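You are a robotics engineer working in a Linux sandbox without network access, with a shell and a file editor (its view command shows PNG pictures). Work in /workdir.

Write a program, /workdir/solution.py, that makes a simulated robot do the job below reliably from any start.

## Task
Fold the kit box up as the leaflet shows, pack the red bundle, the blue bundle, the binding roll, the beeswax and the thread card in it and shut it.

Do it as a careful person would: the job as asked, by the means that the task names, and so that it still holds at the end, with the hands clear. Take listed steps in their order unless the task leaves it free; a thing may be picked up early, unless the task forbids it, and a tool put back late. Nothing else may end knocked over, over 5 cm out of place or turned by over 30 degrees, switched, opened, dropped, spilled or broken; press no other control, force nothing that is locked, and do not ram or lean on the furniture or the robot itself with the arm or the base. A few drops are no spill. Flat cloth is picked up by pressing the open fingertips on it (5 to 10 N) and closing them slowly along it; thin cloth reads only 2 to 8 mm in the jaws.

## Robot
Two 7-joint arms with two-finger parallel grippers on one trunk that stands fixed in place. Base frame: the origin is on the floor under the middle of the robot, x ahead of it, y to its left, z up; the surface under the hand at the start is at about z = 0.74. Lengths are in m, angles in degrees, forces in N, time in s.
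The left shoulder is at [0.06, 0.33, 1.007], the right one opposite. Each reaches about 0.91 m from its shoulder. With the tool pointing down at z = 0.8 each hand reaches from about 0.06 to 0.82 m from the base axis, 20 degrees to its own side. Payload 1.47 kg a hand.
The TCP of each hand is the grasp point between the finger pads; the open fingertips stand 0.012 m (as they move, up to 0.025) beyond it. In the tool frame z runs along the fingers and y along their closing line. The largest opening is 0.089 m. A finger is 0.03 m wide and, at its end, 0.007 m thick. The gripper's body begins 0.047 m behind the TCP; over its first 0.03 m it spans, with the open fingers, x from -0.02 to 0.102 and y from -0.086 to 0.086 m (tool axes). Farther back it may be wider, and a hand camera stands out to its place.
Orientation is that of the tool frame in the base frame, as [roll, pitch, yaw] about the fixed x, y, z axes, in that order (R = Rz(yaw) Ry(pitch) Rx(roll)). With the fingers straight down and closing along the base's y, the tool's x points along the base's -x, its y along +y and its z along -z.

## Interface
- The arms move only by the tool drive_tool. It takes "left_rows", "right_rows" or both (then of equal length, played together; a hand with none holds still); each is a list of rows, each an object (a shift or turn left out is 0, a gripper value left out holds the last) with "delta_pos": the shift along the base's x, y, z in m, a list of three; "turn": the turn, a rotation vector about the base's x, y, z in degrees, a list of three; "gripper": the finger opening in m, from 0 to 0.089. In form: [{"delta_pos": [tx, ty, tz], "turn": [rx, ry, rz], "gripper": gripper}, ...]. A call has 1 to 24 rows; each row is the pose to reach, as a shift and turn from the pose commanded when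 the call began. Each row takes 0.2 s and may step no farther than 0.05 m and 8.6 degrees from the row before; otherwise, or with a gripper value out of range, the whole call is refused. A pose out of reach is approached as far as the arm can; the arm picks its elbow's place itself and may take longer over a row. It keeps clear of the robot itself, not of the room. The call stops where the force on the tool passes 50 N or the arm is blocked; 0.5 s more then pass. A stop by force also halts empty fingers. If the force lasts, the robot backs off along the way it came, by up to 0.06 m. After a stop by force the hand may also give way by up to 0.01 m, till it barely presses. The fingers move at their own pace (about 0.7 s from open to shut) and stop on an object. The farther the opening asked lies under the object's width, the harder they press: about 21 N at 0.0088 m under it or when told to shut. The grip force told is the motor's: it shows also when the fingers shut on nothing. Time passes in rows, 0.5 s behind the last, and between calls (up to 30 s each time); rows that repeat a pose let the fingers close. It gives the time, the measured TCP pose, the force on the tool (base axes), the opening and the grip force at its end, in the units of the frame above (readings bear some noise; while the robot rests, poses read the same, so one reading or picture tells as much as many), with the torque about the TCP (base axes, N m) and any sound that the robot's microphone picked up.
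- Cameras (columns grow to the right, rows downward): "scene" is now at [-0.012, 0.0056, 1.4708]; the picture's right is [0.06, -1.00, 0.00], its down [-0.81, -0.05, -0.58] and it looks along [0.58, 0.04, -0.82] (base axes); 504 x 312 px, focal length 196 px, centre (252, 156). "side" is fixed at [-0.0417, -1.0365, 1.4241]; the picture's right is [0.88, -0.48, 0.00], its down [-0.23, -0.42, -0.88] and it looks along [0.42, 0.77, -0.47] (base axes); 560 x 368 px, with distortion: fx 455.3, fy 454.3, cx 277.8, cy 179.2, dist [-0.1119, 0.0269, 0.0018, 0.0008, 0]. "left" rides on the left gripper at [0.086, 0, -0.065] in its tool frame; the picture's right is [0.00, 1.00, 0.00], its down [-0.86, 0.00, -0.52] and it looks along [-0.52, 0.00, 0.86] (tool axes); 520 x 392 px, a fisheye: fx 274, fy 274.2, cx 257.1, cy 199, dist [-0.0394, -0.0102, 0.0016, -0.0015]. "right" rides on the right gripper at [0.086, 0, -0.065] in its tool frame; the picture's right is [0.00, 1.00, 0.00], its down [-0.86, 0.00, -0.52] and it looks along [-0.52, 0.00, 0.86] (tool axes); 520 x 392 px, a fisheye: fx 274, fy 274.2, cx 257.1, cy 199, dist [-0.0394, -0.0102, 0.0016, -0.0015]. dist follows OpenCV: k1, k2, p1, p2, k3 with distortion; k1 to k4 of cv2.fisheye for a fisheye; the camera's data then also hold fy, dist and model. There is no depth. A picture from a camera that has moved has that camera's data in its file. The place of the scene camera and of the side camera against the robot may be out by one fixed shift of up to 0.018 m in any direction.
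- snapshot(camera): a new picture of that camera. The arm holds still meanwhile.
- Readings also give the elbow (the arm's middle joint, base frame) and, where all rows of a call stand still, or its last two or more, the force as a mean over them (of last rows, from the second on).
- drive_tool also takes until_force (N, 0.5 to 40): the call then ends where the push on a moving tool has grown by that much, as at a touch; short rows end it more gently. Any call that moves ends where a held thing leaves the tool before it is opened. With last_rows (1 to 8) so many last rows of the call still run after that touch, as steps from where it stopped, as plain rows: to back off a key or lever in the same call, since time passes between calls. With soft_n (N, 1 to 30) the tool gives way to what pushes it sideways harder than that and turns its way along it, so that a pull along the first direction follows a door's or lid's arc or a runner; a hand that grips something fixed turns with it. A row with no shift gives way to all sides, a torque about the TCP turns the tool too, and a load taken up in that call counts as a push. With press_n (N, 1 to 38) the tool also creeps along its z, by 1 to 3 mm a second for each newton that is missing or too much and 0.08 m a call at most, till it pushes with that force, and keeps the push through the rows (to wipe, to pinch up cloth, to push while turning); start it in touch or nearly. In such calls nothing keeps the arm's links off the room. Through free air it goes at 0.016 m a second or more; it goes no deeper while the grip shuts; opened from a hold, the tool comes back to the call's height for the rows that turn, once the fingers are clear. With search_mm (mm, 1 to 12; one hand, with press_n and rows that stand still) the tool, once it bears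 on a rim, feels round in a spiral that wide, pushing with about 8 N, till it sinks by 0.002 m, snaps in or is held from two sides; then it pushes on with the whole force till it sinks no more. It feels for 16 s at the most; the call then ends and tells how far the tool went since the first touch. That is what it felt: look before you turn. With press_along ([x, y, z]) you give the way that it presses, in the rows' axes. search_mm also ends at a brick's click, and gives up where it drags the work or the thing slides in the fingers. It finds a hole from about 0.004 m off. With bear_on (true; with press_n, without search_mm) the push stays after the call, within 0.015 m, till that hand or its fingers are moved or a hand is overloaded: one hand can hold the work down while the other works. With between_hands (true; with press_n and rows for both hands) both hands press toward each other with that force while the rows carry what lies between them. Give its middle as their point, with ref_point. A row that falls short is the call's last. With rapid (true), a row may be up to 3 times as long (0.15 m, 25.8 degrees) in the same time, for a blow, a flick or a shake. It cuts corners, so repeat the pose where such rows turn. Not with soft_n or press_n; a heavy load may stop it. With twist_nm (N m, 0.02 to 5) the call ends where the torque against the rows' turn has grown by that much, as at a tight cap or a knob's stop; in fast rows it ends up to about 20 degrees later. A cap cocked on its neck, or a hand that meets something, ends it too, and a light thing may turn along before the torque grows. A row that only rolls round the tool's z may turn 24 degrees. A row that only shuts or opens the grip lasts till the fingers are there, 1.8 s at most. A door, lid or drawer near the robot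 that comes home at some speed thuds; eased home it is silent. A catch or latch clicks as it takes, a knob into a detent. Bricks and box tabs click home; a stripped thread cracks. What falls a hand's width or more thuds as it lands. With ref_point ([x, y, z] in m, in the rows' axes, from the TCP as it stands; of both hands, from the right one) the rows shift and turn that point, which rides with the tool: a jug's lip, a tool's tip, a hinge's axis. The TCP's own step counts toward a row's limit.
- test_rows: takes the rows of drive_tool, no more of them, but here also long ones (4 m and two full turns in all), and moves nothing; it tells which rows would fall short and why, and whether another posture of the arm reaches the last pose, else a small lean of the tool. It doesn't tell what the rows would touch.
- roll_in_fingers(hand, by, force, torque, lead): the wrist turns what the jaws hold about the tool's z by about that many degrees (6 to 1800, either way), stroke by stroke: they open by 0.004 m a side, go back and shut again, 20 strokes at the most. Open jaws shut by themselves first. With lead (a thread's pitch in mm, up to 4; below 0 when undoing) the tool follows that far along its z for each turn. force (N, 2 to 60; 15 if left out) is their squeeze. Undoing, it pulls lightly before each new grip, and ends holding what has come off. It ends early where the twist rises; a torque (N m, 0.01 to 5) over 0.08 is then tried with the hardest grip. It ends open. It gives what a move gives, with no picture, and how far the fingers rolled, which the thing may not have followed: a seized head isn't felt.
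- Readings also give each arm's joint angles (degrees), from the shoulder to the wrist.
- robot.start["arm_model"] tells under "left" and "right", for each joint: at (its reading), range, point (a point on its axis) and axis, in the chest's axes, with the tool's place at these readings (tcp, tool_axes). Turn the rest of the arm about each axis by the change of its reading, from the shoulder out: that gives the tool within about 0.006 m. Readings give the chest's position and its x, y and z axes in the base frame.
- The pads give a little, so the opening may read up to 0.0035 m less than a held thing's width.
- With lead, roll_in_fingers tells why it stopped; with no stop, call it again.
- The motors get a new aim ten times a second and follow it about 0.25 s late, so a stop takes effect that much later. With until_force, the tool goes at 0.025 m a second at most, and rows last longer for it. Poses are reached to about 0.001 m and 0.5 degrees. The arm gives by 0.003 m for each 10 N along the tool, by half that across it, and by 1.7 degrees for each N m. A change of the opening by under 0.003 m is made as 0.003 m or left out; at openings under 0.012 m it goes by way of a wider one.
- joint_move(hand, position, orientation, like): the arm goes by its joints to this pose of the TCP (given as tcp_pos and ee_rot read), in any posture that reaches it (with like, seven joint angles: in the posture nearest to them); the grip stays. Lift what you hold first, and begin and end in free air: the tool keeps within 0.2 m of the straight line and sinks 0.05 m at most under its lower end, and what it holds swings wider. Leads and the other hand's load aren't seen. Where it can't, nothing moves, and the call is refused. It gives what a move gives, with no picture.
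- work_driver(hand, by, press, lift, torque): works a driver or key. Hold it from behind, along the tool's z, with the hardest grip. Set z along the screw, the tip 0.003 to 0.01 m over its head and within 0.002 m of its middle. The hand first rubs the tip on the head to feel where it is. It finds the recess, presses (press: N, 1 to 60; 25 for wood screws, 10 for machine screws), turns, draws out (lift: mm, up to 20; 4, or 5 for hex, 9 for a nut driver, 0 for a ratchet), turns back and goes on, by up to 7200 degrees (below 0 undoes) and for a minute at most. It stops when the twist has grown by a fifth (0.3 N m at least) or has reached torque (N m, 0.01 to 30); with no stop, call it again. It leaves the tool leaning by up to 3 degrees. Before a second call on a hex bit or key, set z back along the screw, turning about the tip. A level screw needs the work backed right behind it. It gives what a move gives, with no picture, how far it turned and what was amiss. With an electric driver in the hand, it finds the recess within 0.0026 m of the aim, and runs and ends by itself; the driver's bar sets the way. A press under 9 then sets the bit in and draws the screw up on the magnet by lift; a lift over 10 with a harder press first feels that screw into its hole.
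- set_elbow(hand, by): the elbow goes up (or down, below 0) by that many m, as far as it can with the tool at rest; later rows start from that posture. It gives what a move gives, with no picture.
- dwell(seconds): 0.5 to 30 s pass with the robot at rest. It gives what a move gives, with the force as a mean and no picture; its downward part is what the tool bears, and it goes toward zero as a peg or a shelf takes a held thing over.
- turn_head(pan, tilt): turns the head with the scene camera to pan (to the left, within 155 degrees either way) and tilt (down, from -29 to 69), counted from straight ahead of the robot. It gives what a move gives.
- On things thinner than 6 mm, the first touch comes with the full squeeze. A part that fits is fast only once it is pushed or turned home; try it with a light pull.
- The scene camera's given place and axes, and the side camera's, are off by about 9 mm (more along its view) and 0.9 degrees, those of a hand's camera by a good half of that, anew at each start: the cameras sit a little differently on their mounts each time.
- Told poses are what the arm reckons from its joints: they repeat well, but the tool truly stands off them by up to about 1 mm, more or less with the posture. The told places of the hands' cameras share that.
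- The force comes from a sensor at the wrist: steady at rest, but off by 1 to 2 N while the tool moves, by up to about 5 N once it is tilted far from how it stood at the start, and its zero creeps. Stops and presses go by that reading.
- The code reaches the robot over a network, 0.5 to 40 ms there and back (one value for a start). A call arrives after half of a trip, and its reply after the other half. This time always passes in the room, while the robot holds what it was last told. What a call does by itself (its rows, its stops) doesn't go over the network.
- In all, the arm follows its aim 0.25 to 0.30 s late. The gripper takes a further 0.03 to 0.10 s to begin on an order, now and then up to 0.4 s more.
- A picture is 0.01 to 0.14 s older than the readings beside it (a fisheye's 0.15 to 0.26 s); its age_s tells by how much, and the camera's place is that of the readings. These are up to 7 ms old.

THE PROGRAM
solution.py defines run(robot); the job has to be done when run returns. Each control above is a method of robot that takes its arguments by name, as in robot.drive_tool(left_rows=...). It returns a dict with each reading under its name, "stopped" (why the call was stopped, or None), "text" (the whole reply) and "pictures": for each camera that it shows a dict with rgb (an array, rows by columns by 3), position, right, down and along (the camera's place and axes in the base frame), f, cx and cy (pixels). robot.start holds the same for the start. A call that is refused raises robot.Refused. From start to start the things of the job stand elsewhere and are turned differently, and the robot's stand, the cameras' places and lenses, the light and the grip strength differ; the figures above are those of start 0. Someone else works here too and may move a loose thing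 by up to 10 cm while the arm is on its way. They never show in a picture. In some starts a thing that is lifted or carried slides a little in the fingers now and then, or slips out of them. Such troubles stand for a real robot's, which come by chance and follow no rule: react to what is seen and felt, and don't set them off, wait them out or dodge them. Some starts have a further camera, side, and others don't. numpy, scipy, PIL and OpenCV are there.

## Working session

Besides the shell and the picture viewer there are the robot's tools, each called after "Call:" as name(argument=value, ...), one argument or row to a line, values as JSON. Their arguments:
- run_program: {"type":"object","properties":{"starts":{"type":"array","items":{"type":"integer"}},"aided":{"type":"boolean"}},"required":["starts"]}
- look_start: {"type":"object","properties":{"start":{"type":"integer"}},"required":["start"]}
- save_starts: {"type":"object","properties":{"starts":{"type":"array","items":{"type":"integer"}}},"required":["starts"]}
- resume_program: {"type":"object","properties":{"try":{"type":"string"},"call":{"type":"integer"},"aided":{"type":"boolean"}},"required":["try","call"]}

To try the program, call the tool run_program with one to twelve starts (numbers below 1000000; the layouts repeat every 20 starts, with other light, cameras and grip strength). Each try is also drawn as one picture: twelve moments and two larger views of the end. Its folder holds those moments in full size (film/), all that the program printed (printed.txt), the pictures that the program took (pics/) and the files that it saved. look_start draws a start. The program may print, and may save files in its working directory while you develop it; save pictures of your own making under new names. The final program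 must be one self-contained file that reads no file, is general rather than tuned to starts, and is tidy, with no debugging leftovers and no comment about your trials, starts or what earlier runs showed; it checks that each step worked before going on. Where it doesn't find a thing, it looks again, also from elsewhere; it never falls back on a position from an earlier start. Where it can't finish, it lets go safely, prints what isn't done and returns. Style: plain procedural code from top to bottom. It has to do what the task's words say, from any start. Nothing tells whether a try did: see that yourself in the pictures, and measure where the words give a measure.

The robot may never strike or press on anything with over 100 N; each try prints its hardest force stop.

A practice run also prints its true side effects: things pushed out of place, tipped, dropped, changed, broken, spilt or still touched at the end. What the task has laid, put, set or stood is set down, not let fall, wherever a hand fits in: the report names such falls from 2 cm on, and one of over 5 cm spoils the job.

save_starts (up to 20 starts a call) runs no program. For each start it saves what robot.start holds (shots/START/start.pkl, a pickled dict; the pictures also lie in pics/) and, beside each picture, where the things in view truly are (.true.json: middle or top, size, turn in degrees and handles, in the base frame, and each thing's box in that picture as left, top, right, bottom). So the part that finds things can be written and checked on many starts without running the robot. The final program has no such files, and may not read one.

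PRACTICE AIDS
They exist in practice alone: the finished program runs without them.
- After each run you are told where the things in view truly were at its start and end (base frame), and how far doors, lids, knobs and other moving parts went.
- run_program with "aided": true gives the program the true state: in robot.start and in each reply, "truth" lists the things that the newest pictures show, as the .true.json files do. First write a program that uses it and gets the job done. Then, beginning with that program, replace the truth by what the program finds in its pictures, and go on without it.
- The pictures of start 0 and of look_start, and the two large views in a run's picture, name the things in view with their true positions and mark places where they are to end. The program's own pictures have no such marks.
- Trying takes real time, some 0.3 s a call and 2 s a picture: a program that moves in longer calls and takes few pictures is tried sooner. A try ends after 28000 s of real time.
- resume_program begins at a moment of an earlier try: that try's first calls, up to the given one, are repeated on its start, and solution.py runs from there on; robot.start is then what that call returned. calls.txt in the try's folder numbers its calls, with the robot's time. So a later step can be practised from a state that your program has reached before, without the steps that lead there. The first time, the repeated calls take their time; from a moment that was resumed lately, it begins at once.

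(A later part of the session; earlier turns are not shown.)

```bash
cd /workdir && grep -n "def " dev/src/40_pack.py && sed -n '/^def swing_lid/,$p' dev/src/30_fold.py | head -80; sed -n '/^def lid_/,$p' dev/src/40_pack.py | head -150
```

```text
14:def lies_well(name):
24:def put_in_box(name):
32:    def slot(height):
48:def pack(name):
58:def check_contents():
def swing_lid(down_to):
    """Take the lid by its flap, swing it up until the back wall stands, and let it go at the angle `down_to`."""
    hand, holder = box.lid_hand, box.front_hand
    out, hinge = vec(0, -1), vec(0, -0.0966)
    perch = vec(-0.015, -0.007, BOARD)
    if THINGS["blue bundle"].packed:
        perch = np.r_[np.clip(in_box(THINGS["blue bundle"].place) + (0.015, 0), -0.04, 0.04), max(thing.top for thing in THINGS.values())]

    def pinning(above):
        return at(np.r_[perch[:2], perch[2] + above], 0, (0, 20))

    def straddling(above):
        crease = placed(panel_frames()["flap"], vec(0, -PANELS["flap"].crease))
        return at(vec(0, in_box(crease[:2])[1] - 0.005, crease[2] - table.top + above), 0, opening=0.05)

    def gripping(a, opening=0.0):
        lean = min(a * 0.6, 35)
        return at(on_panel(hinge, out, 0.231, a) + 0.012 * vec(0, sin(lean), cos(lean)), 0, (0, lean), opening)
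    bring_both({holder: pinning(0.12), hand: straddling(0.12)})
    locate()
    first = math.degrees(math.asin(np.clip((straddling(0)[2] - table.top - BOARD) / 0.231, 0, 1)))
    move_both({holder: pinning(0.05), hand: straddling(0.05)}, {holder: pinning(0.01), hand: straddling(0.012)})
    tare(holder)
    bear_down(holder, 12)
    tare(hand)
    move(hand, [gripping(first, 0.02)] + [gripping(first)] * 5)
    dev_log('grip', hand)
    if rig.reading[hand + "_gripper_width"] < 0.001:
        raise Setback("the fingers missed the flap")
    box.headroom = 0.26
    box.guesses = [{"back wall": rest, "lid": 0.1} for rest in range(1, 60, 4)]
    move(hand, [gripping(a) for a in (*np.arange(first + 2, 90, 3), 91)])
    wait(8)
    dev_log('raise', hand); dev_angles('scene')
    move(hand, [gripping(a) for a in np.linspace(88, down_to, round((88 - down_to) / 3) + 1)])
    if not down_to:
        wait(8)
    dev_log('lowered', hand); dev_angles('scene')
    move(hand, [gripping(down_to, 0.05)] * 4)
    shift(hand, -0.06 * tool_frame(rig.goal[hand])[1][:, 2])
    inspect()


def lid_angle():
    """How far the lid has come over from lying open; 180 when shut."""
    return box.folds["back wall"] + box.folds["lid"]


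def shut_lid():
    """Bring the lid over, tuck its flap in behind the front wall and press it down."""
    hand, tucker = box.lid_hand, box.front_hand
    out, hinge = vec(0, -1), vec(0, -0.0966)
    lean, opening = 35, 0.07

    def on_lid(a, radius):
        root = on_panel(hinge, out, 0.048, min(a, 90))
        return on_panel(root[:2], out, radius, a, BOARD / 2) + UP * (root[2] - BOARD / 2)

    def pushing(a):
        slope = max(a, 90 - lean)
        inset = np.interp(a, (108, 137), (0.02, 0.118))
        tilt = lean - max(0, a - 160)
        gap = np.interp(a, (85, 115), (0, opening))
        contact = on_lid(a, 0.183) + inset * vec(0, cos(slope), -sin(slope))
        return edge_pose(contact + FINGER * vec(0, cos(tilt), sin(tilt)) * np.clip((a - 135) / 20, 0, 1), out, 0, tilt, gap)

    def tucking(a, flap_angle):
        root = on_lid(a, 0.183) + vec(0, sin(a), cos(a)) * BOARD / 2
        return edge_pose(on_panel(root[:2], out, 0.02, flap_angle, BOARD / 2) + UP * (root[2] - BOARD / 2), -out, 0, 25)

    def pin_front_wall():
        """Hold the box down by its front wall, with the other hand ready behind the lid."""
        def behind():
            return moved(pushing(20), in_base(out) * 0.02)
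        for v in (0.087, 0.083):
            bring_both({tucker: edge_pose(vec(0, v, 0.16), -out, 0, 30), hand: at_height(behind(), 0.25)})
            locate()
            move_both({tucker: edge_pose(vec(0, v, 0.066), -out, 0, 30), hand: behind()})
            tare(tucker)
            play({tucker: [rig.goal[tucker]] * 10}, press_n=15, press_along=in_base(vec(0, -0.15, -1)).tolist(), bear_on=True)
```

```bash
cd /workdir; ls runs/092_start4003; tail -30 runs/092_start4003/calls.txt | cut -c1-220
```

```text
calls.txt
film
film.png
pics
printed.txt
solution.py
597 938.0 s snapshot
598 938.0 s snapshot
599 939.8 s drive_tool
600 940.8 s dwell
601 943.3 s drive_tool
602 944.3 s dwell
603 950.2 s drive_tool
604 954.0 s drive_tool
605 955.1 s drive_tool
606 957.9 s drive_tool
607 959.0 s drive_tool
608 960.0 s dwell
609 964.7 s drive_tool
610 967.9 s drive_tool
611 969.5 s drive_tool
612 970.3 s drive_tool
613 972.6 s drive_tool
614 983.1 s dwell
615 984.2 s drive_tool
616 986.0 s drive_tool
617 987.9 s drive_tool
618 992.1 s drive_tool
619 993.6 s drive_tool
620 994.7 s dwell
621 994.7 s snapshot
622 994.7 s snapshot
623 996.7 s drive_tool
624 997.8 s dwell
625 997.8 s snapshot
626 997.8 s snapshot
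```

```bash
cd /workdir && sed -n '/^def shut_lid/,$p' dev/src/30_fold.py; grep -n "def inspect" -A45 dev/src/28_stock.py; grep -n "def fold_flap" -A25 dev/src/30_fold.py
```

```text
def shut_lid():
    """Bring the lid over, tuck its flap in behind the front wall and press it down."""
    hand, tucker = box.lid_hand, box.front_hand
    out, hinge = vec(0, -1), vec(0, -0.0966)
    lean, opening = 35, 0.07

    def on_lid(a, radius):
        root = on_panel(hinge, out, 0.048, min(a, 90))
        return on_panel(root[:2], out, radius, a, BOARD / 2) + UP * (root[2] - BOARD / 2)

    def pushing(a):
        slope = max(a, 90 - lean)
        inset = np.interp(a, (108, 137), (0.02, 0.118))
        tilt = lean - max(0, a - 160)
        gap = np.interp(a, (85, 115), (0, opening))
        contact = on_lid(a, 0.183) + inset * vec(0, cos(slope), -sin(slope))
        return edge_pose(contact + FINGER * vec(0, cos(tilt), sin(tilt)) * np.clip((a - 135) / 20, 0, 1), out, 0, tilt, gap)

    def tucking(a, flap_angle):
        root = on_lid(a, 0.183) + vec(0, sin(a), cos(a)) * BOARD / 2
        return edge_pose(on_panel(root[:2], out, 0.02, flap_angle, BOARD / 2) + UP * (root[2] - BOARD / 2), -out, 0, 25)

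    def pin_front_wall():
        """Hold the box down by its front wall, with the other hand ready behind the lid."""
        def behind():
            return moved(pushing(20), in_base(out) * 0.02)
        for v in (0.087, 0.083):
            bring_both({tucker: edge_pose(vec(0, v, 0.16), -out, 0, 30), hand: at_height(behind(), 0.25)})
            locate()
            move_both({tucker: edge_pose(vec(0, v, 0.066), -out, 0, 30), hand: behind()})
            tare(tucker)
            play({tucker: [rig.goal[tucker]] * 10}, press_n=15, press_along=in_base(vec(0, -0.15, -1)).tolist(), bear_on=True)
            dev_log('pinned', tucker)
            if rig.goal[tucker][2] > table.top + 0.043:
                return
            shift(tucker, -0.05 * tool_frame(rig.goal[tucker])[1][:, 2])
        raise Setback("the fingers slid off the front wall")

    def bring_over_by_edge():
        pin_front_wall()
        box.headroom, box.guesses = 0.28, guesses
        tare(hand)
        move(hand, [pushing(a) for a in np.arange(20, 139, 3)])
        dev_log('shut', hand); dev_angles('scene', tucker, hand)
        move(tucker, [moved(rig.goal[tucker], in_base(vec(0, 0.006, 0.015))), aside])
        move(hand, [pushing(a) for a in np.arange(140, 161, 2)])

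    def bring_over_by_root():
        """A lid that has been down before stands tall; it is pushed low, against a finger before the front wall."""
        behind = moved(pushing(160), in_base(out) * 0.13)
        bring_both({tucker: edge_pose(vec(0, 0.11, 0.015), -out, 0, 30), hand: behind})
        move(tucker, [edge_pose(vec(0, 0.1, 0.015), -out, 0, 30)])
        box.headroom, box.guesses = 0.28, guesses
        tare(hand)
        move(hand, [moved(pushing(160), in_base(out) * 0.004)], step=0.005)
        dev_log('root', hand); dev_angles('scene', tucker, hand)
        move(tucker, [aside])
        move(hand, [pushing(a) for a in np.arange(160, first + 1)])
    guesses = [{"back wall": wall, "lid": lid, "flap": flap} for wall, lid, flap in
               ((88, 92, 87), (86, 82, 88), (85, 72, 70), (75, 60, 60), (58, 45, 60), (50, 52, 50), (45, 27, 60), (38, 12, 60), (32, 1, 60))]
    aside = edge_pose(vec(0, 0.15, 0.08), -out, 0, 25)
    first = np.clip(round(lid_angle()), 160, 168)
    if lid_angle() > 173:
        return
    if box.folds["lid"] > 30:
        bring_over_by_root()
    else:
        if lid_angle() < 22:
            swing_lid(55)
        box.settled.update(set(PANELS) - {"back wall", "lid"})
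        bring_over_by_edge()
    dev_log('shut 160', hand); dev_angles('scene', tucker, hand)
    rig.goal[tucker] = measured(tucker)
    move(tucker, [moved(tucking(first, 195), in_base(vec(0, 0.01, 0.01)))])
    tare(tucker)
    move(tucker, [tucking(first, flap_angle) for flap_angle in np.arange(195, 296, 5)])
    dev_log('tuck', tucker); dev_log('   ', hand); dev_angles('scene', tucker, hand)
    if force(tucker) @ in_base(-out) < 2:
        raise Setback("the finger missed the flap")
    angles = np.arange(first + 1, 174)
    play({tucker: [tucking(a, 295) for a in angles], hand: [pushing(a) for a in angles]})
    dev_log('down', tucker); dev_log('   ', hand); dev_angles('scene', tucker, hand)
    move(tucker, [moved(rig.goal[tucker], in_base(by)) for by in (vec(0, 0.03, 0.005), vec(0, 0.06, 0.05))])
    move(hand, [pushing(a) for a in np.arange(174, 183)])
    wait(10)
    dev_log('shut', hand); dev_angles('scene', tucker, hand)
    went_home = measured(hand)[2] < pushing(182)[2] + 0.005
    move(hand, [moved(rig.goal[hand], in_base(by)) for by in (vec(0, -0.001, 0.008), vec(0, -0.006, 0.03))])
    inspect()
    if not went_home or lid_angle() < 163:
        raise Setback("the lid does not stay shut")
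87:def inspect():
88-    """Look the whole box over from two places above it, and note anything that has been moved into the way."""
89-    height = max(box.headroom, 0.18)
90-    views = []
91-    for go, u, v in ((bring_both, -0.05, -0.05), (move_both, 0.05, 0.0)):
92-        go({box.front_hand: at(vec(u, v, height), -90, (0, 6)), box.lid_hand: at(vec(u - 0.02, v - 0.33, height), 0, (-10, -6))})
93-        views += look(*HANDS)
94-    recognise_box(views)
95-    box.guesses = []
96-    for name, thing in THINGS.items():
97-        if not thing.packed:
98-            find_thing(views[2:], name, box.middle - (0.22, 0.42), box.middle + (0.22, 0.42), 1.45)
99-
100-
101-def take_stock():
102-    """Find the box and all things anew."""
103-    views = survey()
104-    recognise_box(views)
105-    find_things(views)
106-    if box.guesses:
107-        inspect()
108-
109-
110-def room_to_fold():
111-    """Whether the fingertips find room on the table beside the near side or, once the front wall stands, beside the wings."""
112-    if not box.settled:
113-        return box.middle[0] > table.edge + 0.153
114-    far, near = (at(vec(u, -0.24, 0), 0)[:3] for u in (0.168, -0.139))
115-    return near[0] > table.edge and (box.folds["far wing"] > 70 or gap_to_leaflet(far) > 0)
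116-
117-
118-def slide_box(slack=1.0):
119-    """Slide the box to its place with the fingertips of both hands, if it is off by more than `slack` times what is usual."""
120-    def poses(height):
121-        return {hand: at(np.r_[place, height], -90 * own_side(hand), vec(0, 5 * own_side(hand)), 0.06) for hand, place in spots.items()}
122-    target = work_place()
123-    for slides in range(8):
124-        if (abs(np.r_[target - box.middle, box.turn]) < slack * vec(0.005, 0.02, 2.5)).all() and (room_to_fold() or slides > 3):
125-            return
126-        slack = 1.0
127-        spots = {box.front_hand: vec(0, 0.03 if box.folds["inner wall"] else 0.16), box.lid_hand: vec(0, -0.26)}
128-        for place in spots.values():
129-            while at(np.r_[place, 0], 0)[0] < table.edge + 0.055 and place[0] < 0.06:
130-                place[0] += 0.01
131-        bring_both(poses(box.headroom))
132-        locate()
114:def fold_flap():
115-    fold_up("flap", box.lid_hand, vec(0, -0.3276), 0.0385, 0, (vec(0, -0.19), vec(0, 20)), 112, 50)
116-
117-
118-def fold_ears(end, angle=155):
119-    """Sweep the two ears at one end in round their hinges on the side walls."""
120-    hand, bearing = (box.front_hand if end > 0 else box.lid_hand), -90 * end
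121-
122-    def pose(a, gap=0.0):
123-        along, inward = vec(-side * sin(a), end * cos(a)), vec(-side * cos(a), -end * sin(a))
124-        half = 0.015 * abs(inward @ toward(bearing)) + FINGER * abs(inward @ toward(bearing + 90))
125-        return at(np.r_[vec(side * 0.093, end * 0.0932) + 0.038 * along - inward * (half + BOARD / 2 + gap), 0.012], bearing, -10 * inward)
126-    ears = {side: f"{word} {'front' if end > 0 else 'back'} ear" for side, word in SIDES.items()}
127-    for _ in range(3):
128-        unfolded = {side: name for side, name in ears.items() if box.folds[name] < 75}
129-        if not unfolded:
130-            return
131-        hold(other(hand), vec(0, -0.05 * end), vec(0, -20 * end), 15, at(vec(0, 0.2 * end, 0), bearing))
132-        box.guesses = [dict(zip(unfolded.values(), rests)) for rests in product((90, -8, -22), repeat=len(unfolded))]
133-        for side in unfolded:
134-            travel(hand, pose(-30, 0.008), 0.07)
135-            tare(hand)
136-            move(hand, [pose(a) for a in np.linspace(-22, angle, 20)])
137-            wait(5)
138-            dev_log("ear", hand); dev_angles(hand)
139-            move(hand, [pose(angle - 20), at_height(pose(angle - 50), 0.03), at_height(pose(angle - 70), 0.07)])
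```

```bash
cd /workdir && cat > solution.py <<'EOF'
def run(robot):
    for k in range(8):
        r = robot.dwell(seconds=0.5 if k == 0 else 15)
        s = robot.snapshot(camera="scene")
        out = []
        for t in s.get("truth", []):
            if any(w in t["name"] for w in ("lid", "back wall")):
                out.append({key: t[key] for key in t if key in ("name", "middle", "turned_to", "angle", "turn")})
        if k == 0:
            print(s.get("truth", [])[-3:])
        print(r["time"], out)
EOF
```

```text
(no output)
```

Call:
resume_program(
  try="092_start4003",
  call=626,
  aided=true,
)

```text
start 4003: the program ran to its end; ended at 1107 s after 16 calls; force stops 0; side effects: none; picture: runs/093_start4003/film.png
truly, at the start (base frame, m): kit box middle [0.403, 0.081, 0.741], turned 179.0 degrees; red bundle middle [0.421, 0.422, 0.749], turned -9.0 degrees; kit box inside top [0.403, 0.08, 0.743], turned 179.0 degrees; blue bundle middle [0.439, 0.321, 0.749], turned 22.0 degrees; binding roll middle [0.597, -0.494, 0.75], turned 24.0 degrees; beeswax middle [0.319, -0.338, 0.749], turned -94.0 degrees; thread card middle [0.418, -0.518, 0.748], turned 160.0 degrees; kit box left lid wing middle [0.505, -0.16, 0.741], turned to 0.0 degrees (shut 90.0, open 0.0); kit box lid flap middle [0.397, -0.266, 0.741], turned to 0.0 degrees (shut 90.0, open 0.0); kit box lid middle [0.399, -0.155, 0.741], turned to 0.0 degrees (shut 90.0, open 0.0); kit box left back ear middle [0.516, -0.041, 0.741], turned to 0.0 degrees (shut 90.0, open 0.0); kit box right lid wing middle [0.293, -0.156, 0.741], turned to 0.0 degrees (shut 90.0, open 0.0); kit box back wall middle [0.401, -0.039, 0.741], turned to -0.0 degrees (shut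 90.0, open 0.0); kit box right side middle [0.288, 0.084, 0.741], turned to 0.0 degrees (shut 90.0, open 0.0); kit box front wall middle [0.405, 0.202, 0.741], turned to -0.0 degrees (shut 90.0, open 0.0); kit box left side middle [0.519, 0.079, 0.741], turned to 0.0 degrees (shut 90.0, open 0.0)
truly, at the end (base frame, m): kit box middle [0.471, 0.081, 0.741], turned -178.0 degrees; red bundle middle [0.518, 0.041, 0.752], turned -88.0 degrees; kit box inside top [0.471, 0.079, 0.743], turned -178.0 degrees; blue bundle middle [0.44, 0.073, 0.752], turned 2.0 degrees; binding roll middle [0.434, 0.018, 0.753], turned 131.0 degrees; beeswax middle [0.431, 0.131, 0.752], turned -29.0 degrees; thread card middle [0.514, 0.127, 0.751], turned -178.0 degrees; kit box lid middle [0.472, 0.074, 0.792], turned to 91.1 degrees (shut 90.0, open 0.0); kit box left lid wing middle [0.559, 0.08, 0.774], turned to 87.6 degrees (shut 90.0, open 0.0); kit box wall top middle [0.468, 0.175, 0.79], turned to 87.3 degrees (shut 90.0, open 0.0); kit box left side middle [0.563, 0.084, 0.766], turned to 89.1 degrees (shut 90.0, open 0.0); kit box lid flap middle [0.469, 0.166, 0.775], turned to 88.2 degrees (shut 90.0, open 0.0); kit box left front ear middle [0.531, 0.176, 0.766], turned to 89.6 degrees (shut 90.0, open 0.0); kit box left back ear middle [0.539, -0.01, 0.766], turned to 89.4 degrees (shut 90.0, open 0.0); kit box inner wall middle [0.469, 0.171, 0.766], turned to 91.9 degrees (shut 90.0, open 0.0); kit box front wall middle [0.468, 0.178, 0.766], turned to 89.4 degrees (shut 90.0, open 0.0)
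truly, parts that move: kit box left lid wing turns from 90 (shut) to 0 (open) degrees: 0 at the start, 0 to 144.1 on the way, 87.6 at the end; kit box lid flap turns from 90 (shut) to 0 (open) degrees: 0 at the start, 0 to 122.2 on the way, 88.2 at the end; kit box lid turns from 90 (shut) to 0 (open) degrees: 0 at the start, -3.1 to 91.1 on the way, 91.1 at the end; kit box left back ear turns from 90 (shut) to 0 (open) degrees: 0 at the start, -11.7 to 152.1 on the way, 89.4 at the end; kit box right lid wing turns from 90 (shut) to 0 (open) degrees: 0 at the start, 0 to 148.7 on the way, 88 at the end; kit box back wall turns from 90 (shut) to 0 (open) degrees: -0 at the start, -0.5 to 90.5 on the way, 87.2 at the end; kit box right side turns from 90 (shut) to 0 (open) degrees: 0 at the start, 0 to 142.9 on the way, 89.1 at the end; kit box front wall turns from 90 (shut) to 0 (open) degrees: -0 at the start, -0 to 90.6 on the way, 89.4 at the end
[{'name': 'kit box left back ear', 'centre': [0.539, -0.01, 0.766], 'handles': [[0.518, -0.011, 0.757]], 'moves': 'turns', 'axis': [-0.02, 0.0, -1.0], 'pivot': [0.566, -0.009, 0.766], 'now': 89.4, 'shut_open': [90.0, 0.0]}, {'name': 'kit box inner wall', 'centre': [0.469, 0.171, 0.766], 'handles': [[0.469, 0.17, 0.751]], 'moves': 'turns', 'axis': [1.0, 0.03, 0.0], 'pivot': [0.469, 0.171, 0.79], 'now': 91.9, 'shut_open': [90.0, 0.0]}, {'name': 'kit box front wall', 'centre': [0.468, 0.178, 0.766], 'moves': 'turns', 'axis': [1.0, 0.03, 0.0], 'pivot': [0.468, 0.178, 0.741], 'now': 89.4, 'shut_open': [90.0, 0.0]}]
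998.9 [{'name': 'kit box lid'}, {'name': 'kit box left lid wing'}, {'name': 'kit box lid flap'}]
1014.4 [{'name': 'kit box lid'}, {'name': 'kit box left lid wing'}, {'name': 'kit box lid flap'}]
1029.9 [{'name': 'kit box lid'}, {'name': 'kit box left lid wing'}, {'name': 'kit box lid flap'}]
1045.4 [{'name': 'kit box lid'}, {'name': 'kit box left lid wing'}, {'name': 'kit box lid flap'}]
1060.9 [{'name': 'kit box lid'}, {'name': 'kit box left lid wing'}, {'name': 'kit box lid flap'}]
1076.4 [{'name': 'kit box lid'}, {'name': 'kit box left lid wing'}, {'name': 'kit box lid flap'}]
1091.9 [{'name': 'kit box lid'}, {'name': 'kit box left lid wing'}, {'name': 'kit box lid flap'}]
1107.4 [{'name': 'kit box lid'}, {'name': 'kit box left lid wing'}, {'name': 'kit box lid flap'}]
```

```bash
cd /workdir && python3 dev/final.py && cmp solution.py dev/final_092.py && echo same
```

```text
unused globals set()
undefined set()
lines 1618 longest 148
same
```

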